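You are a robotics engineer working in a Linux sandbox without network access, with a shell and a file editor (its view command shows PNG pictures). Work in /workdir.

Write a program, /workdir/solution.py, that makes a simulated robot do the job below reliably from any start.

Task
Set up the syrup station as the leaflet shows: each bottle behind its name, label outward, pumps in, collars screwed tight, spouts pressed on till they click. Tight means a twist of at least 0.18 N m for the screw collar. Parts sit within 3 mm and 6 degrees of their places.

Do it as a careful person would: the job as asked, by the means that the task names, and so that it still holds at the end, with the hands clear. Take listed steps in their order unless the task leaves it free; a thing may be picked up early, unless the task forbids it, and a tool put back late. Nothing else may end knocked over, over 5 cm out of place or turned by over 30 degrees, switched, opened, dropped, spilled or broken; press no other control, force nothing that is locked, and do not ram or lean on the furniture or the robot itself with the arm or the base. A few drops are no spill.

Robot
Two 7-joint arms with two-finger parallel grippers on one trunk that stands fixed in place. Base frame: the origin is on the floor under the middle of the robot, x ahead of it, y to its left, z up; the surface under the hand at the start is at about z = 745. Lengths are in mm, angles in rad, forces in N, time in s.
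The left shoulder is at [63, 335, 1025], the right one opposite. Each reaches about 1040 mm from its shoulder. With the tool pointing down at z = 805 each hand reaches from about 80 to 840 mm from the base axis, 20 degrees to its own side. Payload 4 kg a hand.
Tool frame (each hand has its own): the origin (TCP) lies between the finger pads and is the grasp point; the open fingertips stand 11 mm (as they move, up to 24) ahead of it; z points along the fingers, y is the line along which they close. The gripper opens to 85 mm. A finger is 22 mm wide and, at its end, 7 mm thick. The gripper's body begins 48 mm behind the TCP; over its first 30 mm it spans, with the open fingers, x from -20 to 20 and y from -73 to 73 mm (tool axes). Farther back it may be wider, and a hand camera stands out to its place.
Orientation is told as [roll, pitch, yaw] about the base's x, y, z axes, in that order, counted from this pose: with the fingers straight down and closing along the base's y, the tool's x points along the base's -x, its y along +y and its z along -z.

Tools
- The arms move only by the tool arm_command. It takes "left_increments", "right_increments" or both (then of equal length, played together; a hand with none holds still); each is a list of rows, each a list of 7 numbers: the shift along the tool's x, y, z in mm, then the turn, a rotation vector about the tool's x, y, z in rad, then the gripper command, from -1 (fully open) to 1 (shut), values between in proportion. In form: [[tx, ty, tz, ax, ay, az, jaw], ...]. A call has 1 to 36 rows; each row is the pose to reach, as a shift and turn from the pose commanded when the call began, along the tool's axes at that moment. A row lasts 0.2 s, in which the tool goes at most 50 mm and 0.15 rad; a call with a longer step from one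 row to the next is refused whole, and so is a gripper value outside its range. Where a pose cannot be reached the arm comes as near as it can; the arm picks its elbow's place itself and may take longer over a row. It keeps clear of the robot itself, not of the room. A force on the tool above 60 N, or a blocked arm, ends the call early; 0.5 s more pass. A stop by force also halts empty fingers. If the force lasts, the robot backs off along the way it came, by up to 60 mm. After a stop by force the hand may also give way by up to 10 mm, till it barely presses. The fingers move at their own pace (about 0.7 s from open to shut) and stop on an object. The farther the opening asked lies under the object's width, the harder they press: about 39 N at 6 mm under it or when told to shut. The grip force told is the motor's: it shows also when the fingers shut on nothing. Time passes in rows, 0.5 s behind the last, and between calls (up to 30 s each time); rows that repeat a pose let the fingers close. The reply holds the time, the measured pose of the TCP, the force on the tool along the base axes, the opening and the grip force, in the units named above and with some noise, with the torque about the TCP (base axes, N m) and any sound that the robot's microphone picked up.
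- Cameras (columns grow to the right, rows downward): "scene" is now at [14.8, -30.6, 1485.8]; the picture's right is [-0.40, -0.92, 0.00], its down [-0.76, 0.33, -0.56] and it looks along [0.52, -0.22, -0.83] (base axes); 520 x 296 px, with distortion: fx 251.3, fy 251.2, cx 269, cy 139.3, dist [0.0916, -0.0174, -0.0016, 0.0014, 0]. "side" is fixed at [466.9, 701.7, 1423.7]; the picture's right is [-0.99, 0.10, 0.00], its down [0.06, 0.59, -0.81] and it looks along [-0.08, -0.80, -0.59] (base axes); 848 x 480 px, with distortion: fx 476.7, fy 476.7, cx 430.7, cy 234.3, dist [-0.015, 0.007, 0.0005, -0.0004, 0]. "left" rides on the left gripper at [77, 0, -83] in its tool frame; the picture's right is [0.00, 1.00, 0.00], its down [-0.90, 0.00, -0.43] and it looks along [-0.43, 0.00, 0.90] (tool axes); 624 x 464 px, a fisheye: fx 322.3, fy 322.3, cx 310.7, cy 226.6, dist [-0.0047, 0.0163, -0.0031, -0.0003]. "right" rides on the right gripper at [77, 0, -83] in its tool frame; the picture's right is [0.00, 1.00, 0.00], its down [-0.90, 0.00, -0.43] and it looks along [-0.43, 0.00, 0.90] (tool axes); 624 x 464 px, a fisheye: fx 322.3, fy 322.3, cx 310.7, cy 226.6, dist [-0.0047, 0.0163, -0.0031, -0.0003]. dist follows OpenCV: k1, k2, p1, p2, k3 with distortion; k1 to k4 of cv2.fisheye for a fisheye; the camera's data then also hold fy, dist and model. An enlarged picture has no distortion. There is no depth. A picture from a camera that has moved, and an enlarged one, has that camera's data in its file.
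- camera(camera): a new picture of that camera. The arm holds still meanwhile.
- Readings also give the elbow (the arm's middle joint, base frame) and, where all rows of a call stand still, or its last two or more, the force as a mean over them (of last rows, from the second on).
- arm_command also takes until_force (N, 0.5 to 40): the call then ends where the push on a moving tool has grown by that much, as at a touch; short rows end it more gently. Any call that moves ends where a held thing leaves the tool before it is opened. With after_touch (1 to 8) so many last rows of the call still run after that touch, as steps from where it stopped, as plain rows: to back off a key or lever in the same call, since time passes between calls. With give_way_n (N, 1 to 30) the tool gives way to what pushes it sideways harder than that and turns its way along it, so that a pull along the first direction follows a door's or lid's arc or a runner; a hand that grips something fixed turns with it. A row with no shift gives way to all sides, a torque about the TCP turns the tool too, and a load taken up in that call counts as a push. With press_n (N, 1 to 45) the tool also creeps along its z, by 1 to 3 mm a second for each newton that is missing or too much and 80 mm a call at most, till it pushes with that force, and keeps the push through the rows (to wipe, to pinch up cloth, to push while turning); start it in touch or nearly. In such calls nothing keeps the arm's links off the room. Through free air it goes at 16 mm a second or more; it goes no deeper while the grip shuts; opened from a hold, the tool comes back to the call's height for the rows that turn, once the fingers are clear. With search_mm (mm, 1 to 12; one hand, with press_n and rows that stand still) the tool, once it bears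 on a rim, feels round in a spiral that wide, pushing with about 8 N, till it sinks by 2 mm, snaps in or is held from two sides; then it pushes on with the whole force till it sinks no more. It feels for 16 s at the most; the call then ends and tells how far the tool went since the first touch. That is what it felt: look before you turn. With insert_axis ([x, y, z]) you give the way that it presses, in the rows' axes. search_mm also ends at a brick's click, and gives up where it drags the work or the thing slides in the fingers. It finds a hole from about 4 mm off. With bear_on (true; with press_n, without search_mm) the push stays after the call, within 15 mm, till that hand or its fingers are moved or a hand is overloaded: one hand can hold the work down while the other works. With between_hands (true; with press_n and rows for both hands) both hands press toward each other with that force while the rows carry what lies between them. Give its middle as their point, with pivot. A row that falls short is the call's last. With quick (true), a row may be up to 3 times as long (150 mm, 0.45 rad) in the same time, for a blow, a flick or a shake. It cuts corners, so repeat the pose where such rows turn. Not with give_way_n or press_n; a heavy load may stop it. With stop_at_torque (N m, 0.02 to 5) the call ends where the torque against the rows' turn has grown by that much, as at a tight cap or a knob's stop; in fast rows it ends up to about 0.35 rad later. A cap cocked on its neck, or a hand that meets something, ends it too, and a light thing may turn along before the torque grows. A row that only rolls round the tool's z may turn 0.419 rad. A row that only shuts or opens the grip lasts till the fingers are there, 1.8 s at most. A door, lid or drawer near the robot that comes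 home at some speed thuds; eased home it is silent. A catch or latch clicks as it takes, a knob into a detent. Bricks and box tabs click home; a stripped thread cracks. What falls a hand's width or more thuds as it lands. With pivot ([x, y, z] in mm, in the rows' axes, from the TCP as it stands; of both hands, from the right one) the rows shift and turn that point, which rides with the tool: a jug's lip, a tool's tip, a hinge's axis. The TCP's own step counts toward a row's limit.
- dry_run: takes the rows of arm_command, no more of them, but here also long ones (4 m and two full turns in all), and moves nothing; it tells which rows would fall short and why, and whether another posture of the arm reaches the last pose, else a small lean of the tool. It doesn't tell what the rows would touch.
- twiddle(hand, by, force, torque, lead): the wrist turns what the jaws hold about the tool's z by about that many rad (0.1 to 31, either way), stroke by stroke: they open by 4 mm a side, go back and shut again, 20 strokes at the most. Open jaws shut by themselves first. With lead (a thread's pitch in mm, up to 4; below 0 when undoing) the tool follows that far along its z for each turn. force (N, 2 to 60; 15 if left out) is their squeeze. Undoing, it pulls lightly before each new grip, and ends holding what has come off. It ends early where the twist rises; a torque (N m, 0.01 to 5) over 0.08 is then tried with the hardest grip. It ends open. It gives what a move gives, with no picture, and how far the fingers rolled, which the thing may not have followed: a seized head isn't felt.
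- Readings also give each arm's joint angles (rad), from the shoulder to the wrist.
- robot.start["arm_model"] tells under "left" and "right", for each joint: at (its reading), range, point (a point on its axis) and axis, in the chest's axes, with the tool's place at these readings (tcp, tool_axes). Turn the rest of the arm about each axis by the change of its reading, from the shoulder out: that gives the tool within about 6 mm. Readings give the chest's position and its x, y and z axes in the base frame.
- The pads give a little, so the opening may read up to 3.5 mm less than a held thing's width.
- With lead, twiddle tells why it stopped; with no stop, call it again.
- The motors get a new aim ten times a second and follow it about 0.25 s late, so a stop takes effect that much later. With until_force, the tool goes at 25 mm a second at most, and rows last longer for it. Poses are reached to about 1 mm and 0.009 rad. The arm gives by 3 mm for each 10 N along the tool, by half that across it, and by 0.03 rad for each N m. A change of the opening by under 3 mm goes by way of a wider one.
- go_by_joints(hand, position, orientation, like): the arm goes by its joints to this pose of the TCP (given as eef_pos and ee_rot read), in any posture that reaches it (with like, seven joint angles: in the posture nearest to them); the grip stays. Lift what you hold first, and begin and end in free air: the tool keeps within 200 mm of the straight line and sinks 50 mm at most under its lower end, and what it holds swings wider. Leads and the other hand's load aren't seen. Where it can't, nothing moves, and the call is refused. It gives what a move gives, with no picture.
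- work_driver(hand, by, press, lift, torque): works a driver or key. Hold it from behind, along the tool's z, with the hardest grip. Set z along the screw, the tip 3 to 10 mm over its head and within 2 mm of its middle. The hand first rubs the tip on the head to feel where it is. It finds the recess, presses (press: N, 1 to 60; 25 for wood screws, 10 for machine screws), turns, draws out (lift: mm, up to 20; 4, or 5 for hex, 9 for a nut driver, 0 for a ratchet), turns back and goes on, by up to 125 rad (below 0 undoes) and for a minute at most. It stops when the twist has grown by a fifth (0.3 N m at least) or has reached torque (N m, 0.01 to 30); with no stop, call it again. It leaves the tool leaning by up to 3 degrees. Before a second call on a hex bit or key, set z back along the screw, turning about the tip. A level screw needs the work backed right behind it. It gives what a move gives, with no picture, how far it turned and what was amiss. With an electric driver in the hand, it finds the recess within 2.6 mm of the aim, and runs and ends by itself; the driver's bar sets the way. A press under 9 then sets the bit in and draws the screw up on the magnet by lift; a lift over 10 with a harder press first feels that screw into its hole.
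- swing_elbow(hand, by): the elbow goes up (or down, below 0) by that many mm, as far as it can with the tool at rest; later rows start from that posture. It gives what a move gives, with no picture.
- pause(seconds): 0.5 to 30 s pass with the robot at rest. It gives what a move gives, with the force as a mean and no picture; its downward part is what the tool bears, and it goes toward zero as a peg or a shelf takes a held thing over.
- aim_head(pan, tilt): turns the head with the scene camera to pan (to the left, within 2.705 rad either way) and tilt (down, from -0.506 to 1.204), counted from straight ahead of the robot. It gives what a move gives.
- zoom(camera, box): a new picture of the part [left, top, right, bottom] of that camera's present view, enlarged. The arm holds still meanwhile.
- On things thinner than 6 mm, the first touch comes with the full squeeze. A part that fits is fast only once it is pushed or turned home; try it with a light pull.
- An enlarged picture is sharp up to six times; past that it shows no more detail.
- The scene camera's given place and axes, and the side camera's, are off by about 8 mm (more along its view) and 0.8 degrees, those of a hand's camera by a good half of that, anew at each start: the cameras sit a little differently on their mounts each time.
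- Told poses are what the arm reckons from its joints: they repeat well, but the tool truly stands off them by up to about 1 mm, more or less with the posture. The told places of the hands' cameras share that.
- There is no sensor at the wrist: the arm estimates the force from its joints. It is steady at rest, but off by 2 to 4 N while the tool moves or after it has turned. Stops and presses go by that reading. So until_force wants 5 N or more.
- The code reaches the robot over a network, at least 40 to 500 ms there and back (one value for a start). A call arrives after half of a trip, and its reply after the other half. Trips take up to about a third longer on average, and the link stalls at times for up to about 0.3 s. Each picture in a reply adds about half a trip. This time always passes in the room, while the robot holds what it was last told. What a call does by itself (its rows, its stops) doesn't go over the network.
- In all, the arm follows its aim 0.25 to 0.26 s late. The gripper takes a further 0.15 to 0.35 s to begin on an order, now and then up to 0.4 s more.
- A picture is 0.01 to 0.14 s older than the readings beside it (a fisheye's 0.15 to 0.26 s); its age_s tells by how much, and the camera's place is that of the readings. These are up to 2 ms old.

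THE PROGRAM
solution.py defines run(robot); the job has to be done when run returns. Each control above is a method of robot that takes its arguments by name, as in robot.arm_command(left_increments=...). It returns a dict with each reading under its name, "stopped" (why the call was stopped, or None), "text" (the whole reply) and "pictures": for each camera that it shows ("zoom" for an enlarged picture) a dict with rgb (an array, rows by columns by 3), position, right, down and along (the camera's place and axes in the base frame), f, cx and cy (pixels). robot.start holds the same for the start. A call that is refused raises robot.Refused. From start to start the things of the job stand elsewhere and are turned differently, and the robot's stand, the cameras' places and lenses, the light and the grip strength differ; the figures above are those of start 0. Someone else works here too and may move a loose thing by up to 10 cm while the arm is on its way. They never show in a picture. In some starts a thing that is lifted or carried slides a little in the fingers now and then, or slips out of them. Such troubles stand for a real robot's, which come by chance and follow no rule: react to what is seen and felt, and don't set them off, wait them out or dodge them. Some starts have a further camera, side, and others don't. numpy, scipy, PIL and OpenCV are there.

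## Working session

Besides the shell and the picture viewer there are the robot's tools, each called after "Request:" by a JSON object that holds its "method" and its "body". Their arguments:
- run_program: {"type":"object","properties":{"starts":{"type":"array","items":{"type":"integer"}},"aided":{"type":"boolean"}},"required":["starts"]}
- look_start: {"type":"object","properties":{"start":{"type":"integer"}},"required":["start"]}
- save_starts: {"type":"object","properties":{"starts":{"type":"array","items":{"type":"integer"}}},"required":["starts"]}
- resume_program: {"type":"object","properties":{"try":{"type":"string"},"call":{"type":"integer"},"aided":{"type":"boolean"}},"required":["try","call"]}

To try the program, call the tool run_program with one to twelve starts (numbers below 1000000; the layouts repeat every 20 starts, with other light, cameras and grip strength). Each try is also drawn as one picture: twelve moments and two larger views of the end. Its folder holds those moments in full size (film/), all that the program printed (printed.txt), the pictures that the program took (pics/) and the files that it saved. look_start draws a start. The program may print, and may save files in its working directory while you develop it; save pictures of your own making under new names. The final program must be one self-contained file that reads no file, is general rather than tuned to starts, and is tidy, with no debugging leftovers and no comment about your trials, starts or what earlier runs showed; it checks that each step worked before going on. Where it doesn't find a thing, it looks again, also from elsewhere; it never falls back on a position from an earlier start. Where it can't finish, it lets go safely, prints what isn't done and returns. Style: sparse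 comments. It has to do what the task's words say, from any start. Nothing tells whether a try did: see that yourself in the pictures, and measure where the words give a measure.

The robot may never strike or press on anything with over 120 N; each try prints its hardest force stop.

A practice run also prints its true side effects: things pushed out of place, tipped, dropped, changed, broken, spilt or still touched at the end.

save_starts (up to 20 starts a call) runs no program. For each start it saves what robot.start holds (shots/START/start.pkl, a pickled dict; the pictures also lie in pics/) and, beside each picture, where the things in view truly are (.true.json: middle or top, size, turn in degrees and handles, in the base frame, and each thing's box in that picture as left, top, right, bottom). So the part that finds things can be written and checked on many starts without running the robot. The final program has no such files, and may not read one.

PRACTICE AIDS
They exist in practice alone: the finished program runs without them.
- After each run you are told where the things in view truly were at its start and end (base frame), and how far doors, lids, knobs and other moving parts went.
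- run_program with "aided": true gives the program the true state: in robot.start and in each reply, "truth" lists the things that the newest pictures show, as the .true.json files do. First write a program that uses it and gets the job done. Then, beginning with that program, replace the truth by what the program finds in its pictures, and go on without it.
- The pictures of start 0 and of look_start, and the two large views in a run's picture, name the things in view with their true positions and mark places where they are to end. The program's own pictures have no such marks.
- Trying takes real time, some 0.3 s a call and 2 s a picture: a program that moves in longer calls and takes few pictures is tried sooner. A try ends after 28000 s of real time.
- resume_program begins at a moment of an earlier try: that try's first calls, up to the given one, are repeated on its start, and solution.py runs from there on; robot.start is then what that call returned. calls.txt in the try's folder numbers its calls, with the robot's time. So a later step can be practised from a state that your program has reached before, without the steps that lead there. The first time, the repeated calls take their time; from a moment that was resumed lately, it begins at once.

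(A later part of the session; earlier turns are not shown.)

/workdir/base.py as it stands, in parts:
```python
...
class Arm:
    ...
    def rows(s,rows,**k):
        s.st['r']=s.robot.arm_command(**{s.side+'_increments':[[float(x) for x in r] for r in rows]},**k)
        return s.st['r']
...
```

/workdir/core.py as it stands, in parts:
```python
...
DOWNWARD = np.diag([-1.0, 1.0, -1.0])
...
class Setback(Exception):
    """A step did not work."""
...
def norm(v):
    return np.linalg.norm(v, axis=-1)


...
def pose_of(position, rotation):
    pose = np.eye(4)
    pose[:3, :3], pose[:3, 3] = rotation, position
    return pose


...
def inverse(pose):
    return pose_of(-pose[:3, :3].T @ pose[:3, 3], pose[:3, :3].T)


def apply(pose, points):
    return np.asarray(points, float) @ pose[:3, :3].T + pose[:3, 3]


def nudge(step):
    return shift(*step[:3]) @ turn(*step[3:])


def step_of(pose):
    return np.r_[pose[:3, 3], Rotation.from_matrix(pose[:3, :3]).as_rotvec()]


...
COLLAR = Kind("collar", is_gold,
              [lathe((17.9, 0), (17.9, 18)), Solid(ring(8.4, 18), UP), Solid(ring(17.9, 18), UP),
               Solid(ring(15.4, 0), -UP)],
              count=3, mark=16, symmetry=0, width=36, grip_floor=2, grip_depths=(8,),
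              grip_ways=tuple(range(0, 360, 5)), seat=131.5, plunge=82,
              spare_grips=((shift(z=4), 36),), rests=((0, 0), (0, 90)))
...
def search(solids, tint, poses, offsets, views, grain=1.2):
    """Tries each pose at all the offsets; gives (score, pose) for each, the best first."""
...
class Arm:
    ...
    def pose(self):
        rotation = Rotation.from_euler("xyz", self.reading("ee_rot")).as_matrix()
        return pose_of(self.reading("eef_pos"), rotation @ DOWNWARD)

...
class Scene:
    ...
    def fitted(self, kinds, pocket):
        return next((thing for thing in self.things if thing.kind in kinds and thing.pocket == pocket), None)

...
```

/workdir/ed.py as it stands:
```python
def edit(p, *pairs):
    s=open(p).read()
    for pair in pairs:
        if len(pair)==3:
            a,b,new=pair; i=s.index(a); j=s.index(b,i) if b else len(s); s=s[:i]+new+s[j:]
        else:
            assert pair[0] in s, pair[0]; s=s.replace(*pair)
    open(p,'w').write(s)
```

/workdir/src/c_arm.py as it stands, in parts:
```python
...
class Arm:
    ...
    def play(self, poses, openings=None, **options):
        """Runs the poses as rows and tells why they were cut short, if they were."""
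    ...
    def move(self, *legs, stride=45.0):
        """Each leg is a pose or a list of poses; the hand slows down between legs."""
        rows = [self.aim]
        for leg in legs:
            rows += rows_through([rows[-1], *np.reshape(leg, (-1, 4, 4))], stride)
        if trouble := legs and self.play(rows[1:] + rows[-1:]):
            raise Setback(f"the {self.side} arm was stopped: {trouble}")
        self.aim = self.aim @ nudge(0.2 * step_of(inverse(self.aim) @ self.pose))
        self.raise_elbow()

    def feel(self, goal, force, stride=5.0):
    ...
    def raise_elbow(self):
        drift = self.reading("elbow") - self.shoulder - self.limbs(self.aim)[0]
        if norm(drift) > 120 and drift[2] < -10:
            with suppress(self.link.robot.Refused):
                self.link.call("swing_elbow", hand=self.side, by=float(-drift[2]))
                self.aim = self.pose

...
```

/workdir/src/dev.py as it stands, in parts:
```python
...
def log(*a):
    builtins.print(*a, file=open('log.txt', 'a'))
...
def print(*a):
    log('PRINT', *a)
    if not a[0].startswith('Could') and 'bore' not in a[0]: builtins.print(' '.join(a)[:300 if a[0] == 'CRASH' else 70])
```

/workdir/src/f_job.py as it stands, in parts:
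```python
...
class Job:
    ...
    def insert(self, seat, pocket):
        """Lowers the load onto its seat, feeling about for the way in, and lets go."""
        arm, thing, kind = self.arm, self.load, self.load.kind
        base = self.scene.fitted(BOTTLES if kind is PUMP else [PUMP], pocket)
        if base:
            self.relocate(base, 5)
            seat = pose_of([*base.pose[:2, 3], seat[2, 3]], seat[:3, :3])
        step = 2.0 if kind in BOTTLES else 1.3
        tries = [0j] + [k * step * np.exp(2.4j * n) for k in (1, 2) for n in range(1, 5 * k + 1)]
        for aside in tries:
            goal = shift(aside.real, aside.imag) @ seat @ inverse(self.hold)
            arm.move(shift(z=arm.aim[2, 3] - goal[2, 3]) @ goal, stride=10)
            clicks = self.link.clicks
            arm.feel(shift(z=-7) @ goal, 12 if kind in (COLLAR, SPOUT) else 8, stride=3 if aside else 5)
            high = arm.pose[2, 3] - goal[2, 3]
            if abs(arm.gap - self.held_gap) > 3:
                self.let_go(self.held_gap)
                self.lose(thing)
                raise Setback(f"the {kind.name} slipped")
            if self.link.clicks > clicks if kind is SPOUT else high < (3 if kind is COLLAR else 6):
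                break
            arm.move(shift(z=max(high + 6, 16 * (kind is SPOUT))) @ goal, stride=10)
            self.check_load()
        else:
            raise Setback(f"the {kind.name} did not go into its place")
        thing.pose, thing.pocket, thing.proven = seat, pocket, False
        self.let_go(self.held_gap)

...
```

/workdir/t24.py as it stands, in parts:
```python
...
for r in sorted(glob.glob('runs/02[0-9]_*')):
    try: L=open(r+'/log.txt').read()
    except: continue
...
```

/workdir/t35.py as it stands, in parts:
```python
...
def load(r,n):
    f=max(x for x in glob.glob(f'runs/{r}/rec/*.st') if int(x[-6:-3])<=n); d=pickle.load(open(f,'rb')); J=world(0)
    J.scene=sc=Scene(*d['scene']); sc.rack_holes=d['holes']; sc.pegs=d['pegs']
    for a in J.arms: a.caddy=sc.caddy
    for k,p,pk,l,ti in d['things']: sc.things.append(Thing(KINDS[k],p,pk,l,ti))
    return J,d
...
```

```bash
cd /workdir && python - <<'E'
from ed import edit
edit('src/c_arm.py',("""        if trouble := legs and self.play(rows[1:] + rows[-1:]):
            raise Setback(f"the {self.side} arm was stopped: {trouble}")
        self.aim = self.aim @ nudge(0.2 * step_of(inverse(self.aim) @ self.pose))
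        self.raise_elbow()
""","""        trouble = legs and self.play(rows[1:] + rows[-1:])
        self.aim = self.aim @ nudge(0.2 * step_of(inverse(self.aim) @ self.pose))
        self.raise_elbow()
        if trouble:
            raise Setback(f"the {self.side} arm was stopped: {trouble}")
"""))
import glob,re,os,collections
D=collections.defaultdict(list)
for r in sorted(glob.glob('runs/*')):
    b=int(r[5:8]); s=int(r.split('start')[1])
    if b not in (22,24,26,27,30): continue
    L=open(r+('/log.txt' if os.path.exists(r+'/log.txt') else '/printed.txt')).read()
    ev=[m[0].split()[0][:4]+':'+('slip' if 'left the tool' in m[1] or 'slipped' in m[1] else 'mv' if re.search('moved|no longer|did not close',m[1]) else m[1][:18]) for m in re.findall(r'Could not \w+ the ([^:]*): (.*)',L)]
    D[s%20].append('%d[%s]'%(s,' '.join(dict.fromkeys(ev))))
for k in sorted(D): print(k,*D[k])
E
cat src/x_inj.py src/x_drop.py; cat inj.txt
```

```text
0 100[] 120[] 140[mint:mv]
1 101[rasp:mv coll:it is not tight ye] 101[rasp:mv coll:it is not tight ye] 121[rasp:mv mint:mv] 141[rasp:mv]
2 102[] 122[] 142[coll:mv]
3 103[pump:slip] 123[] 143[]
4 104[coll:it is not tight ye] 104[] 124[pump:slip] 144[]
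5 105[] 125[] 145[]
6 106[rasp:mv] 126[]
7 107[coll:there is no room f] 127[rasp:mv]
8 108[] 128[]
9 109[] 129[spou:slip]
10 110[] 130[]
11 111[pump:it cannot be reach pump:mv pump:there is no clear  hand:there is no clear ] 111[] 131[]
12 112[mint:mv] 132[coll:mv coll:it cannot be reach] 132[]
13 113[] 133[coll:mv]
14 114[] 134[]
15 115[] 135[]
16 116[] 136[labe:the caramel bottle]
17 117[] 137[]
18 118[] 138[spou:mv spou:there is no clear  hand:there is no clear ]
19 119[] 139[]
START = int(os.getcwd().split('start')[-1].split('_')[0]) if 'start' in os.getcwd() else 0
PLAN = {}
PLAN.update(eval(open('/workdir/inj.txt').read()) if os.path.exists('/workdir/inj.txt') else {})
TODO = list(PLAN.get(START, []))
RNG = np.random.default_rng(START)
_rl, _ins, _carry = Job.read_label, Job.insert, Job.carry
def _rl2(self, b):
    _rl(self, b)
    for name, a in (('label90', PI / 2), ('label180', PI)):
        if name in TODO and b.pocket is None:
            TODO.remove(name); b.pose = b.pose @ turn(z=a); log('INJECT', name); break
Job.read_label = _rl2
def _ins2(self, seat, pocket):
    if 'yaw' in TODO and self.load.kind is SPOUT:
        TODO.remove('yaw'); seat = seat @ turn(z=0.21); log('INJECT yaw')
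    return _ins(self, seat, pocket)
Job.insert = _ins2
def _carry2(self, goal):
    name, arm = self.load.kind.name, self.arm
    if name in TODO and TAP.tag == 'install' and tilt_of(self.load.pose) < 0.2:
        TODO.remove(name)
        legs = self.way(arm, arm.aim, goal, self.load, self.hold, self.held_gap)
        poses = [p for leg in legs for p in leg]; k = max(2, int(RNG.uniform(0.3, 0.9) * len(poses)))
        arm.move(poses[:k], stride=24); log('INJECT drop', name, apply(inverse(self.scene.caddy), (arm.pose @ self.hold)[:3, 3]))
        arm.grip(self.held_gap + 6); arm.grip(0)
        raise Setback('injected slip')
    return _carry(self, goal)
Job.carry = _carry2
def dev_run(tap):
    rng = np.random.default_rng(int(abs(tap.start['right_eef_pos'][0]) * 10))
    job = Job(tap)
    while 'pump' not in (step := job.steps_left()[0])[0]:
        try:
            if job.load: job.put_down()
            step[1]()
        except Setback as e: log('setback', e)
    sc = job.scene
    for rnd in range(3):
        places = []
        for kind in (PUMP, COLLAR, SPOUT):
            try:
                thing = min(sc.loose(kind), key=lambda t: apart(t.pose, sc.caddy))
                arm, hold, goal = job.plan(thing, sc.seat(kind, rnd))
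                job.take(thing, arm, hold)
                legs = job.way(arm, arm.aim, shift(z=kind.plunge) @ sc.caddy @ goal @ inverse(job.hold), thing, job.hold)
                poses = [p for leg in legs for p in leg]; k = int(rng.uniform(0.4, 0.85) * len(poses))
                arm.move(poses[:k], stride=24); at = (arm.pose @ job.hold)[:3, 3]
                arm.grip(kind.width + 6); job.load = None; sc.things.remove(thing)
                arm.look(); log('DROP', kind.name, apply(inverse(sc.caddy), at)); places.append(np.r_[at[:2], sc.level + 20])
            except (Setback, ValueError, TypeError) as e:
                log('setback', e); job.load = None; job.arm.grip(60); job.arm.aim = job.arm.pose; job.arm.move(shift(z=80) @ job.arm.aim)
        tap.tag = 'drop%d' % rnd
        for centre in (places[0], (places[1] + places[2]) / 2):
            job.use(job.nearer_arm(centre))
            for roll in (0.9, 2.4, 3.9):
                if job.stand_over(centre, 320, roll): job.arm.look(around(centre, 250))
        log('TRUTH', tap.n, [(t['name'][-6:], apply(inverse(sc.caddy), t['centre']).round().tolist(), t['tilt']) for t in tap.truth if t['tilt']])
        _save(job)
{53:['label180','yaw'],54:['pump'],55:['spout'],56:['collar','pump']}
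```

```bash
cd /workdir && ./mk dev; rm -rf v/src_032; cp -r src v/src_032
```

```text
1704 core.py
```

Request:
{"method": "run_program", "body": {"starts": [146,147,148,149,150,151,152,153,154,155,156,157], "aided": true}}

```text
start 146: the program ran to its end; ended at 815 s after 423 calls; force stops 0; side effects: none; picture: runs/032_start146/film.png
truly, at the start (base frame, mm): caramel syrup bottle middle [465.0, 210.0, 822.0], turned -82.0 degrees; syrup pump middle [575.0, -270.0, 845.0], turned -90.0 degrees; mint syrup bottle middle [560.0, 130.0, 822.0], turned -102.0 degrees; syrup pump middle [575.0, -325.0, 845.0], turned -90.0 degrees; raspberry syrup bottle middle [404.0, 100.0, 822.0], turned 92.0 degrees; syrup pump middle [575.0, -380.0, 845.0], turned -90.0 degrees; screw collar middle [480.0, -245.0, 766.0], turned -90.0 degrees; pump spout middle [387.0, -247.0, 768.0], turned -30.0 degrees; screw collar middle [480.0, -313.0, 766.0], turned -90.0 degrees; pump spout middle [395.0, -313.0, 768.0], turned -90.0 degrees; screw collar middle [480.0, -381.0, 766.0], turned -90.0 degrees; pump spout middle [395.0, -381.0, 768.0], turned -90.0 degrees; syrup caddy middle [525.0, -75.0, 775.0], turned -90.0 degrees; teal parts board middle [485.0, -75.0, 814.0], turned -90.0 degrees
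truly, at the end (base frame, mm): caramel syrup bottle middle [526.0, 5.0, 830.0], turned -92.0 degrees; syrup pump middle [526.0, 6.0, 857.0], turned -90.0 degrees; mint syrup bottle middle [526.0, -75.0, 830.0], turned -92.0 degrees; syrup pump middle [526.0, -75.0, 857.0], turned -101.0 degrees; raspberry syrup bottle middle [525.0, -155.0, 830.0], turned -92.0 degrees; syrup pump middle [526.0, -154.0, 857.0], turned -80.0 degrees; screw collar middle [526.0, 5.0, 891.0], turned -41.0 degrees; pump spout middle [510.0, 6.0, 938.0], turned -90.0 degrees; screw collar middle [526.0, -75.0, 891.0], turned -20.0 degrees; pump spout middle [511.0, -75.0, 938.0], turned -90.0 degrees; screw collar middle [525.0, -155.0, 891.0], turned -154.0 degrees; pump spout middle [510.0, -154.0, 938.0], turned -90.0 degrees
The syrup station is set up.

start 147: the program ran to its end; ended at 767 s after 433 calls; force stops 0; side effects: none; picture: runs/032_start147/film.png
truly, at the start (base frame, mm): caramel syrup bottle middle [458.0, 145.0, 822.0], turned 35.0 degrees; syrup pump middle [575.0, -320.0, 845.0], turned -90.0 degrees; mint syrup bottle middle [560.0, 80.0, 822.0], turned -102.0 degrees; syrup pump middle [575.0, -375.0, 845.0], turned -90.0 degrees; raspberry syrup bottle middle [415.0, 65.0, 822.0], turned -85.0 degrees; syrup pump middle [575.0, -430.0, 845.0], turned -90.0 degrees; screw collar middle [480.0, -295.0, 766.0], turned -90.0 degrees; pump spout middle [395.0, -295.0, 768.0], turned -90.0 degrees; screw collar middle [480.0, -363.0, 766.0], turned -90.0 degrees; pump spout middle [408.0, -368.0, 768.0], turned 35.0 degrees; screw collar middle [480.0, -431.0, 766.0], turned -90.0 degrees; pump spout middle [395.0, -431.0,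 768.0], turned -90.0 degrees; syrup caddy middle [525.0, -125.0, 775.0], turned -90.0 degrees; teal parts board middle [485.0, -125.0, 814.0], turned -90.0 degrees
truly, at the end (base frame, mm): caramel syrup bottle middle [526.0, -45.0, 830.0], turned -92.0 degrees; syrup pump middle [527.0, -45.0, 857.0], turned -95.0 degrees; mint syrup bottle middle [526.0, -125.0, 830.0], turned -91.0 degrees; syrup pump middle [526.0, -125.0, 857.0], turned -99.0 degrees; raspberry syrup bottle middle [526.0, -205.0, 830.0], turned -92.0 degrees; syrup pump middle [526.0, -205.0, 857.0], turned -91.0 degrees; screw collar middle [526.0, -45.0, 891.0], turned -136.0 degrees; pump spout middle [511.0, -45.0, 938.0], turned -90.0 degrees; screw collar middle [526.0, -125.0, 891.0], turned -102.0 degrees; pump spout middle [511.0, -125.0, 938.0], turned -90.0 degrees; screw collar middle [526.0, -205.0, 891.0], turned 21.0 degrees; pump spout middle [511.0, -205.0, 938.0], turned -90.0 degrees
The syrup station is set up.

start 148: the program ran to its end; ended at 991 s after 434 calls; force stops 0; side effects: none; picture: runs/032_start148/film.png
truly, at the start (base frame, mm): caramel syrup bottle middle [522.0, 369.0, 822.0], turned -131.0 degrees; syrup pump middle [625.0, -120.0, 845.0], turned -90.0 degrees; mint syrup bottle middle [596.0, 282.0, 822.0], turned 98.0 degrees; syrup pump middle [625.0, -175.0, 845.0], turned -90.0 degrees; raspberry syrup bottle middle [465.0, 265.0, 822.0], turned -85.0 degrees; syrup pump middle [625.0, -230.0, 845.0], turned -90.0 degrees; screw collar middle [517.0, -100.0, 766.0], turned 154.0 degrees; pump spout middle [445.0, -95.0, 768.0], turned -90.0 degrees; screw collar middle [530.0, -163.0, 766.0], turned -90.0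 degrees; pump spout middle [445.0, -163.0, 768.0], turned -90.0 degrees; screw collar middle [525.0, -249.0, 766.0], turned 96.0 degrees; pump spout middle [445.0, -231.0, 768.0], turned -90.0 degrees; syrup caddy middle [575.0, 75.0, 775.0], turned -90.0 degrees; teal parts board middle [535.0, 75.0, 814.0], turned -90.0 degrees; syrup station leaflet middle [835.0, 227.0, 878.0], turned -95.0 degrees
truly, at the end (base frame, mm): caramel syrup bottle middle [575.0, 155.0, 830.0], turned -92.0 degrees; syrup pump middle [575.0, 156.0, 857.0], turned -88.0 degrees; mint syrup bottle middle [575.0, 75.0, 830.0], turned -91.0 degrees; syrup pump middle [575.0, 76.0, 857.0], turned -83.0 degrees; raspberry syrup bottle middle [575.0, -5.0, 830.0], turned -92.0 degrees; syrup pump middle [575.0, -5.0, 857.0], turned -80.0 degrees; screw collar middle [575.0, 155.0, 891.0], turned 139.0 degrees; pump spout middle [560.0, 156.0, 938.0], turned -90.0 degrees; screw collar middle [575.0, 75.0, 891.0], turned -114.0 degrees; pump spout middle [560.0, 76.0, 938.0], turned -90.0 degrees; screw collar middle [575.0, -5.0, 891.0], turned 104.0 degrees; pump spout middle [559.0, -5.0, 938.0], turned -90.0 degrees
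The syrup station is set up.

start 149: the program ran to its end; ended at 820 s after 432 calls; force stops 0; side effects: none; picture: runs/032_start149/film.png
truly, at the start (base frame, mm): caramel syrup bottle middle [415.0, 210.0, 822.0], turned -82.0 degrees; syrup pump middle [525.0, -270.0, 845.0], turned -90.0 degrees; mint syrup bottle middle [510.0, 130.0, 822.0], turned -102.0 degrees; syrup pump middle [525.0, -325.0, 845.0], turned -90.0 degrees; raspberry syrup bottle middle [365.0, 115.0, 822.0], turned -85.0 degrees; syrup pump middle [525.0, -380.0, 845.0], turned -90.0 degrees; screw collar middle [430.0, -245.0, 766.0], turned -90.0 degrees; pump spout middle [350.0, -256.0, 768.0], turned 85.0 degrees; screw collar middle [430.0, -313.0, 766.0], turned -90.0 degrees; pump spout middle [345.0, -313.0, 768.0], turned -90.0 degrees; screw collar middle [430.0, -381.0, 766.0], turned -90.0 degrees; pump spout middle [344.0, -385.0, 768.0], turned -168.0 degrees; syrup caddy middle [475.0, -75.0, 775.0], turned -90.0 degrees; syrup station leaflet middle [735.0, 155.0, 878.0], turned -99.0 degrees; teal parts board middle [435.0, -75.0, 814.0], turned -90.0 degrees
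truly, at the end (base frame, mm): caramel syrup bottle middle [476.0, 5.0, 830.0], turned -92.0 degrees; syrup pump middle [477.0, 5.0, 857.0], turned -92.0 degrees; mint syrup bottle middle [476.0, -75.0, 830.0], turned -92.0 degrees; syrup pump middle [477.0, -75.0, 857.0], turned -86.0 degrees; raspberry syrup bottle middle [476.0, -155.0, 830.0], turned -92.0 degrees; syrup pump middle [476.0, -155.0, 857.0], turned -84.0 degrees; screw collar middle [476.0, 5.0, 891.0], turned -79.0 degrees; pump spout middle [461.0, 5.0, 938.0], turned -89.0 degrees; screw collar middle [476.0, -75.0, 891.0], turned -8.0 degrees; pump spout middle [461.0, -75.0, 938.0], turned -90.0 degrees; screw collar middle [476.0, -155.0, 891.0], turned -67.0 degrees; pump spout middle [461.0, -155.0, 938.0], turned -89.0 degrees
The syrup station is set up.

start 150: the program ran to its end; ended at 852 s after 445 calls; force stops 0; side effects: none; picture: runs/032_start150/film.png
truly, at the start (base frame, mm): caramel syrup bottle middle [465.0, 360.0, 822.0], turned -82.0 degrees; syrup pump middle [575.0, -120.0, 845.0], turned -90.0 degrees; mint syrup bottle middle [560.0, 280.0, 822.0], turned -102.0 degrees; syrup pump middle [575.0, -175.0, 845.0], turned -90.0 degrees; raspberry syrup bottle middle [415.0, 265.0, 822.0], turned -85.0 degrees; syrup pump middle [575.0, -230.0, 845.0], turned -90.0 degrees; screw collar middle [480.0, -95.0, 766.0], turned -90.0 degrees; pump spout middle [395.0, -95.0, 768.0], turned -90.0 degrees; screw collar middle [497.0, -176.0, 766.0], turned 104.0 degrees; pump spout middle [396.0, -162.0, 768.0], turned 121.0 degrees; screw collar middle [492.0, -241.0, 766.0], turned -128.0 degrees; pump spout middle [395.0, -231.0,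 768.0], turned -90.0 degrees; syrup caddy middle [525.0, 75.0, 775.0], turned -90.0 degrees; teal parts board middle [485.0, 75.0, 814.0], turned -90.0 degrees
truly, at the end (base frame, mm): caramel syrup bottle middle [526.0, 154.0, 830.0], turned -92.0 degrees; syrup pump middle [526.0, 154.0, 857.0], turned -102.0 degrees; mint syrup bottle middle [525.0, 74.0, 830.0], turned -92.0 degrees; syrup pump middle [526.0, 74.0, 857.0], turned -89.0 degrees; raspberry syrup bottle middle [525.0, -6.0, 830.0], turned -92.0 degrees; syrup pump middle [526.0, -6.0, 857.0], turned -91.0 degrees; screw collar middle [526.0, 154.0, 891.0], turned -118.0 degrees; pump spout middle [511.0, 154.0, 938.0], turned -90.0 degrees; screw collar middle [525.0, 74.0, 891.0], turned 75.0 degrees; pump spout middle [511.0, 74.0, 938.0], turned -89.0 degrees; screw collar middle [525.0, -6.0, 891.0], turned -143.0 degrees; pump spout middle [510.0, -6.0, 938.0], turned -89.0 degrees
The syrup station is set up.

start 151: the program ran to its end; ended at 889 s after 411 calls; force stops 0; side effects: none; picture: runs/032_start151/film.png
truly, at the start (base frame, mm): caramel syrup bottle middle [521.0, 140.0, 822.0], turned -32.0 degrees; syrup pump middle [625.0, -320.0, 845.0], turned -90.0 degrees; mint syrup bottle middle [610.0, 80.0, 822.0], turned -102.0 degrees; syrup pump middle [625.0, -375.0, 845.0], turned -90.0 degrees; raspberry syrup bottle middle [465.0, 65.0, 822.0], turned -85.0 degrees; syrup pump middle [625.0, -430.0, 845.0], turned -90.0 degrees; screw collar middle [530.0, -295.0, 766.0], turned -90.0 degrees; pump spout middle [445.0, -295.0, 768.0], turned -90.0 degrees; screw collar middle [530.0, -363.0, 766.0], turned -90.0 degrees; pump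 spout middle [445.0, -363.0, 768.0], turned -90.0 degrees; screw collar middle [530.0, -431.0, 766.0], turned -90.0 degrees; pump spout middle [445.0, -431.0, 768.0], turned -90.0 degrees; syrup caddy middle [575.0, -125.0, 775.0], turned -90.0 degrees; teal parts board middle [535.0, -125.0, 814.0], turned -90.0 degrees; syrup station leaflet middle [870.0, 37.0, 878.0], turned -90.0 degrees
truly, at the end (base frame, mm): caramel syrup bottle middle [576.0, -45.0, 830.0], turned -92.0 degrees; syrup pump middle [576.0, -45.0, 857.0], turned -98.0 degrees; mint syrup bottle middle [576.0, -125.0, 830.0], turned -92.0 degrees; syrup pump middle [575.0, -124.0, 857.0], turned -90.0 degrees; raspberry syrup bottle middle [575.0, -205.0, 830.0], turned -92.0 degrees; syrup pump middle [575.0, -205.0, 857.0], turned -95.0 degrees; screw collar middle [576.0, -45.0, 891.0], turned -102.0 degrees; pump spout middle [560.0, -45.0, 938.0], turned -90.0 degrees; screw collar middle [576.0, -125.0, 891.0], turned -1.0 degrees; pump spout middle [560.0, -124.0, 938.0], turned -90.0 degrees; screw collar middle [575.0, -205.0, 891.0], turned -76.0 degrees; pump spout middle [560.0, -205.0, 938.0], turned -91.0 degrees
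The syrup station is set up.

start 152: the program ran to its end; ended at 721 s after 380 calls; force stops 0; side effects: none; picture: runs/032_start152/film.png
truly, at the start (base frame, mm): caramel syrup bottle middle [465.0, 310.0, 822.0], turned -82.0 degrees; syrup pump middle [575.0, -170.0, 845.0], turned -90.0 degrees; mint syrup bottle middle [577.0, 212.0, 822.0], turned 115.0 degrees; syrup pump middle [575.0, -225.0, 845.0], turned -90.0 degrees; raspberry syrup bottle middle [397.0, 212.0, 822.0], turned -59.0 degrees; syrup pump middle [575.0, -280.0, 845.0], turned -90.0 degrees; screw collar middle [480.0, -145.0, 766.0], turned -90.0 degrees; pump spout middle [395.0, -145.0, 768.0], turned -90.0 degrees; screw collar middle [480.0, -213.0, 766.0], turned -90.0 degrees; pump spout middle [395.0, -213.0, 768.0], turned -90.0 degrees; screw collar middle [480.0, -281.0, 766.0], turned -90.0 degrees; pump spout middle [395.0, -281.0, 768.0], turned -90.0 degrees; syrup caddy middle [525.0, 25.0, 775.0], turned -90.0 degrees; teal parts board middle [485.0, 25.0, 814.0], turned -90.0 degrees
truly, at the end (base frame, mm): caramel syrup bottle middle [526.0, 104.0, 830.0], turned -92.0 degrees; syrup pump middle [526.0, 104.0, 857.0], turned -90.0 degrees; mint syrup bottle middle [525.0, 25.0, 830.0], turned -92.0 degrees; syrup pump middle [526.0, 24.0, 857.0], turned -92.0 degrees; raspberry syrup bottle middle [525.0, -55.0, 830.0], turned -92.0 degrees; syrup pump middle [525.0, -56.0, 857.0], turned -94.0 degrees; screw collar middle [526.0, 104.0, 891.0], turned -50.0 degrees; pump spout middle [511.0, 104.0, 938.0], turned -91.0 degrees; screw collar middle [525.0, 25.0, 891.0], turned -86.0 degrees; pump spout middle [510.0, 25.0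, 938.0], turned -91.0 degrees; screw collar middle [525.0, -55.0, 891.0], turned -70.0 degrees; pump spout middle [510.0, -56.0, 938.0], turned -90.0 degrees
The syrup station is set up.

start 153: the program ran to its end; ended at 713 s after 387 calls; force stops 0; side effects: none; picture: runs/032_start153/film.png
truly, at the start (base frame, mm): caramel syrup bottle middle [433.0, 188.0, 822.0], turned 84.0 degrees; syrup pump middle [525.0, -270.0, 845.0], turned -90.0 degrees; mint syrup bottle middle [510.0, 130.0, 822.0], turned -102.0 degrees; syrup pump middle [525.0, -325.0, 845.0], turned -90.0 degrees; raspberry syrup bottle middle [365.0, 115.0, 822.0], turned -85.0 degrees; syrup pump middle [525.0, -380.0, 845.0], turned -90.0 degrees; screw collar middle [422.0, -239.0, 766.0], turned -30.0 degrees; pump spout middle [345.0, -245.0, 768.0], turned -90.0 degrees; screw collar middle [430.0, -313.0, 766.0], turned -90.0 degrees; pump spout middle [345.0, -313.0, 768.0], turned -90.0 degrees; screw collar middle [430.0, -381.0, 766.0], turned -90.0 degrees; pump spout middle [368.0, -378.0, 768.0], turned 48.0 degrees; syrup caddy middle [475.0, -75.0, 775.0], turned -90.0 degrees; teal parts board middle [435.0, -75.0, 814.0], turned -90.0 degrees
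truly, at the end (base frame, mm): caramel syrup bottle middle [476.0, 5.0, 830.0], turned -91.0 degrees; syrup pump middle [476.0, 5.0, 857.0], turned -102.0 degrees; mint syrup bottle middle [476.0, -75.0, 830.0], turned -92.0 degrees; syrup pump middle [476.0, -76.0, 857.0], turned -89.0 degrees; raspberry syrup bottle middle [475.0, -155.0, 830.0], turned -92.0 degrees; syrup pump middle [476.0, -155.0, 857.0], turned -91.0 degrees; screw collar middle [476.0, 5.0, 891.0], turned 23.0 degrees; pump spout middle [460.0, 5.0, 938.0], turned -90.0 degrees; screw collar middle [476.0, -75.0, 891.0], turned -99.0 degrees; pump spout middle [461.0, -76.0, 938.0], turned -91.0 degrees; screw collar middle [475.0, -155.0, 891.0], turned 47.0 degrees; pump spout middle [460.0, -155.0, 938.0], turned -91.0 degrees
The syrup station is set up.

start 154: the program ran to its end; ended at 818 s after 473 calls; force stops 0; side effects: none; picture: runs/032_start154/film.png
truly, at the start (base frame, mm): caramel syrup bottle middle [465.0, 210.0, 822.0], turned -82.0 degrees; syrup pump middle [575.0, -270.0, 845.0], turned -90.0 degrees; mint syrup bottle middle [560.0, 130.0, 822.0], turned -102.0 degrees; syrup pump middle [575.0, -325.0, 845.0], turned -90.0 degrees; raspberry syrup bottle middle [415.0, 115.0, 822.0], turned -85.0 degrees; syrup pump middle [575.0, -380.0, 845.0], turned -90.0 degrees; screw collar middle [480.0, -245.0, 766.0], turned -90.0 degrees; pump spout middle [395.0, -245.0, 768.0], turned -90.0 degrees; screw collar middle [480.0, -313.0, 766.0], turned -90.0 degrees; pump spout middle [395.0, -313.0, 768.0], turned -90.0 degrees; screw collar middle [480.0, -381.0, 766.0], turned -90.0 degrees; pump spout middle [395.0, -381.0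, 768.0], turned -90.0 degrees; syrup caddy middle [525.0, -75.0, 775.0], turned -90.0 degrees; teal parts board middle [485.0, -75.0, 814.0], turned -90.0 degrees; syrup station leaflet middle [822.0, 61.0, 878.0], turned -80.0 degrees
truly, at the end (base frame, mm): caramel syrup bottle middle [526.0, 5.0, 830.0], turned -92.0 degrees; syrup pump middle [526.0, 5.0, 857.0], turned -88.0 degrees; mint syrup bottle middle [525.0, -75.0, 830.0], turned -92.0 degrees; syrup pump middle [525.0, -74.0, 857.0], turned -74.0 degrees; raspberry syrup bottle middle [525.0, -155.0, 830.0], turned -92.0 degrees; syrup pump middle [525.0, -155.0, 857.0], turned -79.0 degrees; screw collar middle [526.0, 5.0, 891.0], turned -115.0 degrees; pump spout middle [510.0, 5.0, 938.0], turned -90.0 degrees; screw collar middle [525.0, -75.0, 891.0], turned -37.0 degrees; pump spout middle [510.0, -75.0, 938.0], turned -90.0 degrees; screw collar middle [525.0, -155.0, 891.0], turned -43.0 degrees; pump spout middle [510.0, -155.0, 938.0], turned -89.0 degrees
The syrup station is set up.

start 155: the program ran to its end; ended at 870 s after 407 calls; force stops 0; side effects: none; picture: runs/032_start155/film.png
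truly, at the start (base frame, mm): caramel syrup bottle middle [365.0, 360.0, 822.0], turned -82.0 degrees; syrup pump middle [475.0, -120.0, 845.0], turned -90.0 degrees; mint syrup bottle middle [460.0, 280.0, 822.0], turned -102.0 degrees; syrup pump middle [475.0, -175.0, 845.0], turned -90.0 degrees; raspberry syrup bottle middle [315.0, 265.0, 822.0], turned -85.0 degrees; syrup pump middle [475.0, -230.0, 845.0], turned -90.0 degrees; screw collar middle [380.0, -95.0, 766.0], turned -90.0 degrees; pump spout middle [295.0, -95.0, 768.0], turned -90.0 degrees; screw collar middle [380.0, -163.0, 766.0], turned -90.0 degrees; pump spout middle [295.0, -163.0, 768.0], turned -90.0 degrees; screw collar middle [368.0, -249.0, 766.0], turned -64.0 degrees; pump spout middle [295.0, -231.0, 768.0], turned -90.0 degrees; syrup caddy middle [425.0, 75.0, 775.0], turned -90.0 degrees; teal parts board middle [385.0, 75.0, 814.0], turned -90.0 degrees; syrup station leaflet middle [691.0, 258.0, 878.0], turned -91.0 degrees
truly, at the end (base frame, mm): caramel syrup bottle middle [425.0, 155.0, 830.0], turned -92.0 degrees; syrup pump middle [426.0, 155.0, 857.0], turned -94.0 degrees; mint syrup bottle middle [425.0, 75.0, 830.0], turned -92.0 degrees; syrup pump middle [426.0, 75.0, 857.0], turned -94.0 degrees; raspberry syrup bottle middle [425.0, -5.0, 830.0], turned -92.0 degrees; syrup pump middle [424.0, -5.0, 857.0], turned -86.0 degrees; screw collar middle [425.0, 155.0, 891.0], turned -114.0 degrees; pump spout middle [411.0, 155.0, 938.0], turned -90.0 degrees; screw collar middle [425.0, 75.0, 891.0], turned -114.0 degrees; pump spout middle [410.0, 76.0, 938.0], turned -91.0 degrees; screw collar middle [425.0, -5.0, 891.0], turned -30.0 degrees; pump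 spout middle [409.0, -4.0, 938.0], turned -90.0 degrees
The syrup station is set up.

start 156: the program ran to its end; ended at 851 s after 422 calls; force stops 0; side effects: none; picture: runs/032_start156/film.png
truly, at the start (base frame, mm): caramel syrup bottle middle [567.0, 376.0, 822.0], turned 41.0 degrees; syrup pump middle [675.0, -120.0, 845.0], turned -90.0 degrees; mint syrup bottle middle [660.0, 280.0, 822.0], turned -102.0 degrees; syrup pump middle [675.0, -175.0, 845.0], turned -90.0 degrees; raspberry syrup bottle middle [515.0, 265.0, 822.0], turned -85.0 degrees; syrup pump middle [675.0, -230.0, 845.0], turned -90.0 degrees; screw collar middle [580.0, -95.0, 766.0], turned -90.0 degrees; pump spout middle [518.0, -87.0, 768.0], turned -52.0 degrees; screw collar middle [580.0, -163.0, 766.0], turned -90.0 degrees; pump spout middle [495.0, -163.0, 768.0], turned -90.0 degrees; screw collar middle [565.0, -240.0, 766.0], turned 158.0 degrees; pump spout middle [495.0, -231.0, 768.0], turned -90.0 degrees; syrup caddy middle [625.0, 75.0, 775.0], turned -90.0 degrees; teal parts board middle [585.0, 75.0, 814.0], turned -90.0 degrees
truly, at the end (base frame, mm): caramel syrup bottle middle [625.0, 155.0, 830.0], turned -92.0 degrees; syrup pump middle [626.0, 155.0, 857.0], turned -93.0 degrees; mint syrup bottle middle [625.0, 75.0, 830.0], turned -92.0 degrees; syrup pump middle [625.0, 75.0, 857.0], turned -99.0 degrees; raspberry syrup bottle middle [625.0, -5.0, 830.0], turned -92.0 degrees; syrup pump middle [626.0, -5.0, 857.0], turned -19.0 degrees; screw collar middle [625.0, 155.0, 891.0], turned -80.0 degrees; pump spout middle [611.0, 155.0, 938.0], turned -91.0 degrees; screw collar middle [625.0, 75.0, 891.0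], turned -117.0 degrees; pump spout middle [610.0, 75.0, 938.0], turned -90.0 degrees; screw collar middle [625.0, -5.0, 891.0], turned 145.0 degrees; pump spout middle [610.0, -5.0, 938.0], turned -90.0 degrees
The syrup station is set up.

start 157: the program ran to its end; ended at 750 s after 390 calls; force stops 0; side effects: none; picture: runs/032_start157/film.png
truly, at the start (base frame, mm): caramel syrup bottle middle [450.0, 313.0, 822.0], turned 147.0 degrees; syrup pump middle [575.0, -170.0, 845.0], turned -90.0 degrees; mint syrup bottle middle [559.0, 243.0, 822.0], turned 86.0 degrees; syrup pump middle [575.0, -225.0, 845.0], turned -90.0 degrees; raspberry syrup bottle middle [415.0, 215.0, 822.0], turned -85.0 degrees; syrup pump middle [575.0, -280.0, 845.0], turned -90.0 degrees; screw collar middle [480.0, -145.0, 766.0], turned -90.0 degrees; pump spout middle [395.0, -145.0, 768.0], turned -90.0 degrees; screw collar middle [480.0, -213.0, 766.0], turned -90.0 degrees; pump spout middle [395.0, -213.0, 768.0], turned -90.0 degrees; screw collar middle [483.0, -296.0, 766.0], turned -141.0 degrees; pump spout middle [417.0, -297.0, 768.0], turned -23.0 degrees; syrup caddy middle [525.0, 25.0, 775.0], turned -90.0 degrees; teal parts board middle [485.0, 25.0, 814.0], turned -90.0 degrees
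truly, at the end (base frame, mm): caramel syrup bottle middle [526.0, 105.0, 830.0], turned -92.0 degrees; syrup pump middle [526.0, 104.0, 857.0], turned -96.0 degrees; mint syrup bottle middle [526.0, 25.0, 830.0], turned -92.0 degrees; syrup pump middle [526.0, 25.0, 857.0], turned -94.0 degrees; raspberry syrup bottle middle [525.0, -55.0, 830.0], turned -92.0 degrees; syrup pump middle [526.0, -55.0, 857.0], turned -94.0 degrees; screw collar middle [526.0, 105.0, 891.0], turned -119.0 degrees; pump spout middle [510.0, 104.0, 938.0], turned -90.0 degrees; screw collar middle [526.0, 25.0, 891.0], turned -70.0 degrees; pump spout middle [511.0, 25.0, 938.0], turned -91.0 degrees; screw collar middle [525.0, -55.0, 891.0], turned -131.0 degrees; pump spout middle [511.0, -55.0, 938.0], turned -89.0 degrees
The syrup station is set up.
```

```bash
cd /workdir; ./mg 032; grep -c swing_elbow runs/032_*/calls.log | cut -d: -f2 | paste -sd' '
```

```text
146 grip 21 near 0.62 0.69 0.91 0.76 held 0.67 0.70 0.83 0.78 over [20, 20, 21] Nm 0.26 0.30 0.24 strokes 22 ins [13] F 11 wall 299
147 grip 40 near 0.56 0.70 0.89 0.73 held 0.54 0.68 0.79 0.58 over [19, 18, 19] Nm 0.38 0.30 0.55 strokes 16 ins [8, 9, 9] F 10 wall 307
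148 grip 43 near 0.61 0.70 0.89 0.75 held 0.67 0.66 0.89 0.74 over [22, 22, 21] Nm 0.56 0.55 0.30 strokes 17 ins [] F 11 wall 229
      Could not fit the collar of the caramel bottle: the fingers did not close on the collar.
149 grip 32 near 0.67 0.68 0.89 0.75 held 0.76 0.69 0.79 0.72 over [22, 21, 21] Nm 0.40 0.35 0.47 strokes 21 ins [9] F 10 wall 285
      Could not fit the collar of the caramel bottle: the fingers did not close on the collar.
150 grip 34 near 0.64 0.68 0.89 0.70 held 0.69 0.69 0.83 0.76 over [19, 21, 23] Nm 0.38 0.37 0.44 strokes 16 ins [49] F 11 wall 274
151 grip 45 near 0.58 0.68 0.89 0.70 held 0.60 0.68 0.80 0.77 over [25, 25, 24] Nm 0.53 0.38 0.70 strokes 15 ins [9, 9] F 12 wall 334
152 grip 36 near 0.65 0.72 0.90 0.74 held 0.61 0.71 0.90 0.71 over [22, 22, 23] Nm 0.41 0.42 0.37 strokes 15 ins [] F 11 wall 257
153 grip 25 near 0.60 0.69 0.87 0.70 held 0.58 0.68 0.89 0.77 over [23, 21, 23] Nm 0.43 0.29 0.29 strokes 17 ins [] F 11 wall 296
154 grip 36 near 0.58 0.73 0.88 0.65 held 0.61 0.70 0.81 0.77 over [18, 19, 21] Nm 0.30 0.42 0.47 strokes 19 ins [9, 9] F 12 wall 300 left the tool:1
      Could not fit the caramel bottle: the left arm was stopped: stopped in row 5 (left hand): the held thing left the tool; the comman
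      Could not fit the collar of the caramel bottle: the fingers did not close on the collar.
155 grip 36 near 0.60 0.70 0.91 0.65 held 0.73 0.67 0.86 0.78 over [26, 24, 24] Nm 0.56 0.34 0.40 strokes 16 ins [9, 9] F 10 wall 260
156 grip 32 near 0.52 0.62 0.90 0.65 held 0.74 0.64 0.83 0.64 over [25, 24, 24] Nm 0.41 0.29 0.51 strokes 15 ins [9, 21, 9] F 12 wall 253
157 grip 39 near 0.57 0.70 0.90 0.65 held 0.58 0.72 0.87 0.75 over [21, 20, 21] Nm 0.33 0.24 0.34 strokes 15 ins [] F 12 wall 279
6 6 4 5 4 3 5 5 4 4 2 4
```

```bash
cd /workdir && python - <<'E'
import re
L=open('runs/032_start150/log.txt').read().split('\n')
for i,l in enumerate(L):
    m=re.match(r'#(\d+)-(\d+) t\d+ insert',l)
    if m and int(m[2])-int(m[1])>20: print('\n'.join(x[:170] for x in L[i-20:i+3])); print(m[1],m[2])
E
```

```text
#198-198 t358 plan (coll[480. -94. 756.] ((0 [525.4 154.7 887.9]/0))) -> (l [ 0.   0.  24.8]/180 36 [  0.  -80.  131.5]/0) cpu 1.8
     near#205 coll 0.93 moved [-2.2 -0.3  0. ] err [-0.4 -0.4 -0.3] yaw 0.0 tilt 0
#198-207 t380 take (coll[480. -95. 757.] l [ 0.   0.  24.8]/180 36)  cpu 0.3
     held#209 coll 0.93 [-1.4  0.1 25. ] d [-0.9 -0.3  0.5] [-0.  0.  0.] err [-0.8  0.7 -0.8] yaw 0.0 tilt 0
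     held#211 coll 0.92 [-1.4  0.4 24.9] d [-0.   0.2 -0.1] [-0. -0. -0.] err [-0.8  0.3 -0.9] yaw 0.0 tilt 0
     held#213 coll 0.92 [-1.5  0.4 25.2] d [-0.1  0.1  0.3] [-0.  -0.1  0. ] err [-0.8  0.3 -1.1] yaw 0.0 tilt 0
     held#215 coll 0.92 [-1.4  0.4 24.7] d [ 0.1 -0.1 -0.5] [-0. -0. -0.] err [ 0.1  0.8 -0.6] yaw 0.0 tilt 0
#207-215 t391 carry ([524.9 154.5 970.2]/0)  cpu 1.4
     near#216 pump 0.84 moved [-0.4  0.5  0. ] err [-0.2  0.4 -0.3] yaw 0.0 tilt 0
     held#220 coll 0.86 [-1.9  0.4 24.9] d [-0.5 -0.   0.2] [ 0.1 -1.   0. ] err [-0.7  0.6 -1.2] yaw 0.0 tilt 1
     held#224 coll 0.85 [-1.7  0.  24.8] d [ 0.2 -0.3 -0. ] [0.1 0.1 0. ] err [ 0.4  0.5 -0.7] yaw 0.0 tilt 0
     held#228 coll 0.83 [-1.7 -0.  24.8] d [-0.  -0.1 -0. ] [ 0.  -0.1 -0. ] err [-0.2  0.8 -0.6] yaw 0.0 tilt 0
     held#232 coll 0.85 [-2.9  0.3 24.2] d [-1.2  0.4 -0.6] [-0.  -6.7 -0. ] err [ 0.2  0.5 -0.6] yaw 0.0 tilt 6
     held#236 coll 0.85 [-2.9  0.1 23.8] d [ 0.  -0.3 -0.4] [ 0.  -0.5  0. ] err [ 0.1  0.1 -1.1] yaw 0.0 tilt 1
     held#240 coll 0.90 [-3.1  0.2 23.6] d [-0.2  0.2 -0.2] [ 0. -1.  0.] err [ 0.2  0.8 -1.1] yaw 0.0 tilt 1
     held#244 coll 0.89 [-2.8  0.3 23.8] d [0.3 0.1 0.2] [0.  0.1 0. ] err [-0.2  0.3 -0.6] yaw 0.0 tilt 1
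     held#248 coll 0.90 [-3.   0.1 23.7] d [-0.1 -0.3 -0.1] [ 0.  -0.1  0. ] err [-0.6  0.6 -1.1] yaw 0.0 tilt 1
     held#252 coll 0.90 [-2.8  0.2 23.6] d [ 0.1  0.1 -0.1] [0. 0. 0.] err [-0.2  0.5 -0.9] yaw 0.0 tilt 0
     held#256 coll 0.90 [-2.8  0.1 23.6] d [-0. -0. -0.] [ 0. -0. -0.] err [-0.1  0.2 -1.2] yaw 0.0 tilt 0
     held#260 coll 0.88 [-3.1  0.3 24. ] d [-0.2  0.2  0.4] [ 0. -0.  0.] err [-0.5  0.3 -0.8] yaw 0.0 tilt 0
#215-264 t456 insert ([524.9 154.5 888.2]/0 0)  cpu 3.0
     near#265 coll 0.90 moved [-0.1  0.8  0. ] err [-0.3  0.2  0.2] yaw 0.0 tilt 0
#194-265 t456 install (((coll 0) (coll 1) (coll 2)))  cpu 6.9
215 264
```

```bash
cd /workdir && ./cl 032_start150 216 264 | grep U12 | cut -c1-110; python - <<'E'
import re,glob,collections,numpy as np
# statistics: which try succeeded, per kind
C=collections.defaultdict(collections.Counter)
for r in sorted(glob.glob('runs/027*')+glob.glob('runs/030*')+glob.glob('runs/032*')):
    for a,b,z in re.findall(r'#(\d+)-(\d+) t\d+ insert \(\[.*? (\S+?) ?\]',open(r+'/log.txt').read()):
        k='bottle' if float(z)<800 else 'collar' if float(z)<892 else 'pump' if float(z)<900 else 'spout'
        C[k][round((int(b)-int(a)-4.5)/4)+1]+=1
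for k in C: print(k,sorted(C[k].items()))
print([np.round(t,1) for t in [0j] + [k * 1.3 * np.exp(2.4j * n) for k in (1, 2) for n in range(1, 5 * k + 1)]])
E
```

```text
218 l t 397.8 {U12} p [526.1 151.9 918.4] y1.74 F [1.9 2.6 -1.2] Tz -0.02 gap 35.9 32.5 q [-0.056 1.524 0.031 
222 l t 402.6 {U12} p [524.1 153.6 918.7] y1.742 F [1.5 -0.1 1.4] Tz -0.04 gap 35.9 32.6 q [-0.061 1.532 0.024
226 l t 407.2 {U12} p [525.6 151.5 922.6] y1.742 F [0.6 -0.8 3.6] Tz -0.04 gap 35.9 32.7 q [-0.068 1.515 0.017
230 l t 412.5 {U12} p [525.7 151.4 916.4] y1.735 F [0.0 2.3 1.1] Tz 0.04 gap 35.7 33.0 q [-0.068 1.534 0.031 1
234 l t 417.3 {U12} p [524.3 154.6 917.8] y1.745 F [1.7 0.0 2.4] Tz 0.06 gap 35.7 32.9 q [-0.124 1.595 -0.07 0
238 l t 422.1 {U12} p [525.7 153.1 921.6] y1.737 F [1.2 -1.4 0.8] Tz 0.07 gap 35.7 33.0 q [-0.134 1.592 -0.073
242 l t 427.3 {U12} p [523.0 155.9 917.6] y1.745 F [-0.2 -1.4 1.1] Tz -0.1 gap 35.7 33.1 q [-0.143 1.63 -0.089
246 l t 431.9 {U12} p [525.8 151.2 922.9] y1.738 F [1.8 -0.1 0.4] Tz -0.02 gap 35.7 32.0 q [-0.15 1.593 -0.091
250 l t 437.0 {U12} p [526.5 156.8 920.7] y1.742 F [-0.4 0.3 -0.2] Tz 0.12 gap 35.7 32.8 q [-0.154 1.611 -0.09
254 l t 441.7 {U12} p [522.7 154.1 922.9] y1.742 F [-1.2 1.3 -1.0] Tz 0.04 gap 35.7 32.9 q [-0.152 1.606 -0.08
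258 l t 446.6 {U12} p [526.2 153.4 921.5] y1.742 F [0.1 -0.3 1.3] Tz 0.04 gap 35.7 32.9 q [-0.154 1.593 -0.08 
262 l t 451.9 {U12} p [524.7 155.8 910.7] y1.742 F [0.3 1.7 10.2] Tz -0.03 gap 35.7 32.6 q [-0.162 1.625 -0.08
bottle [(1, 95), (2, 1), (4, 1)]
pump [(1, 96)]
collar [(1, 65), (2, 22), (3, 5), (4, 1), (5, 1), (12, 1)]
spout [(1, 92)]
[np.complex128(0j), np.complex128(-1+0.9j), np.complex128(0.1-1.3j), np.complex128(0.8+1j), np.complex128(-1.3-0.2j), np.complex128(1.1-0.7j), np.complex128(-1.9+1.8j), np.complex128(0.2-2.6j), np.complex128(1.6+2.1j), np.complex128(-2.6-0.5j), np.complex128(2.2-1.4j), np.complex128(-0.7+2.5j), np.complex128(-1.2-2.3j), np.complex128(2.4+0.9j), np.complex128(-2.4+1j), np.complex128(1.1-2.4j)]
```

```bash
cd /workdir && cat > t38.py <<'E'
import re,glob,pickle,numpy as np
from core import *
np.set_printoptions(suppress=True,precision=1,linewidth=200)
R=[]
for r in sorted(glob.glob('runs/027*')+glob.glob('runs/030*')+glob.glob('runs/032*')):
    L=open(r+'/log.txt').read(); calls={int(l.split()[0]):l for l in open(r+'/calls.log')}
    for a,b,z,k in re.findall(r'#(\d+)-(\d+) t\d+ insert \(\[.*? (\S+?) ?\]/\d+ (\d)',L):
        a,b,k=int(a),int(b),int(k)
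        if not 800<float(z)<892: continue
        f=[f for f in sorted(glob.glob(r+'/rec/*.st')) if int(f[-6:-3])>=b][0]; d=pickle.load(open(f,'rb'))
        P={('b' if t[0]<3 else 'pcs'[t[0]-3]):t[1][:2,3] for t in d['things'] if t[2]==k}
        if 'c' not in P: continue
        tries=[n for n in range(a,b) if 'until_force' in calls[n]]
        for j,n in enumerate(tries):
            g=lambda key,l:eval(re.search(' '+key+r' (\[.*?\])',l)[1]); l=calls[n-1]
            T=pose_of(g('p',l),Rotation.from_euler('xyz',g('r',l)).as_matrix()@DOWNWARD)
            h=[m for m in re.finditer(r'held#(\d+) coll \S+ \[(.*?)\]',L) if int(m[1])<n][-1]; c=apply(T,np.array(h[2].split(),float))[:2]
            R.append([j,n==tries[-1],*(c-P['p']),*(c-P['b']),*(c-P['c']),*(P['b']-P['p']),*(P['c']-P['p']),*(np.array(g('p',calls[n]))-g('p',l))[:2]])
R=np.array(R,float); F=R[R[:,0]==0]
for name,S in(('ok',F[F[:,1]==1]),('fail',F[F[:,1]==0])):
    print(name,len(S),'mean',S[:,2:].mean(0),'\n     sd ',S[:,2:].std(0))
print('cols: c-p, c-b, c-final, b-p, final-p, drift')
print(np.corrcoef(F[:,8],F[:,10])[0,1],np.corrcoef(F[:,9],F[:,11])[0,1])
for w in (0,.25,.5,.75,1):
    d=norm((1-w)*R[:,2:4]+w*R[:,4:6]); ok=R[:,1]==1; print(w,'AUC %.2f'%(d[ok][:,None]<d[~ok]).mean())
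E
python t38.py
```

```text
ok 65 mean [ 0.   0.   0.  -0.2  0.   0.1 -0.   0.2  0.  -0.1 -0.1  0.1] 
     sd  [0.4 0.4 0.8 0.8 0.6 0.6 0.7 0.8 0.6 0.5 0.5 0.6]
fail 30 mean [ 0.1  0.1  0.4 -0.   0.6 -0.  -0.3  0.1 -0.5  0.1  0.4  0. ] 
     sd  [0.4 0.3 0.6 0.9 0.7 0.8 0.6 0.8 0.6 0.6 0.5 0.5]
cols: c-p, c-b, c-final, b-p, final-p, drift
0.5643611590182702 0.6995268357831289
0 AUC 0.56
0.25 AUC 0.56
0.5 AUC 0.57
0.75 AUC 0.58
1 AUC 0.57
```

```bash
cd /workdir && python - <<'E'
from ed import edit
edit('src/f_job.py',("""            seat = pose_of([*base.pose[:2, 3], seat[2, 3]], seat[:3, :3])
""","""            neck = self.scene.fitted(BOTTLES, pocket) if kind is COLLAR else base
            seat = pose_of([*(base.pose + neck.pose)[:2, 3] / 2, seat[2, 3]], seat[:3, :3])
"""))
E
echo "{160:['collar','collar'],161:['spout','spout'],162:['pump'],163:['collar','spout'],164:['pump'],165:['collar','collar'],166:['spout','spout'],167:['mint bottle','collar']}" > inj.txt; ./mk dev src/x_inj.py
```

```text
1705 core.py
```

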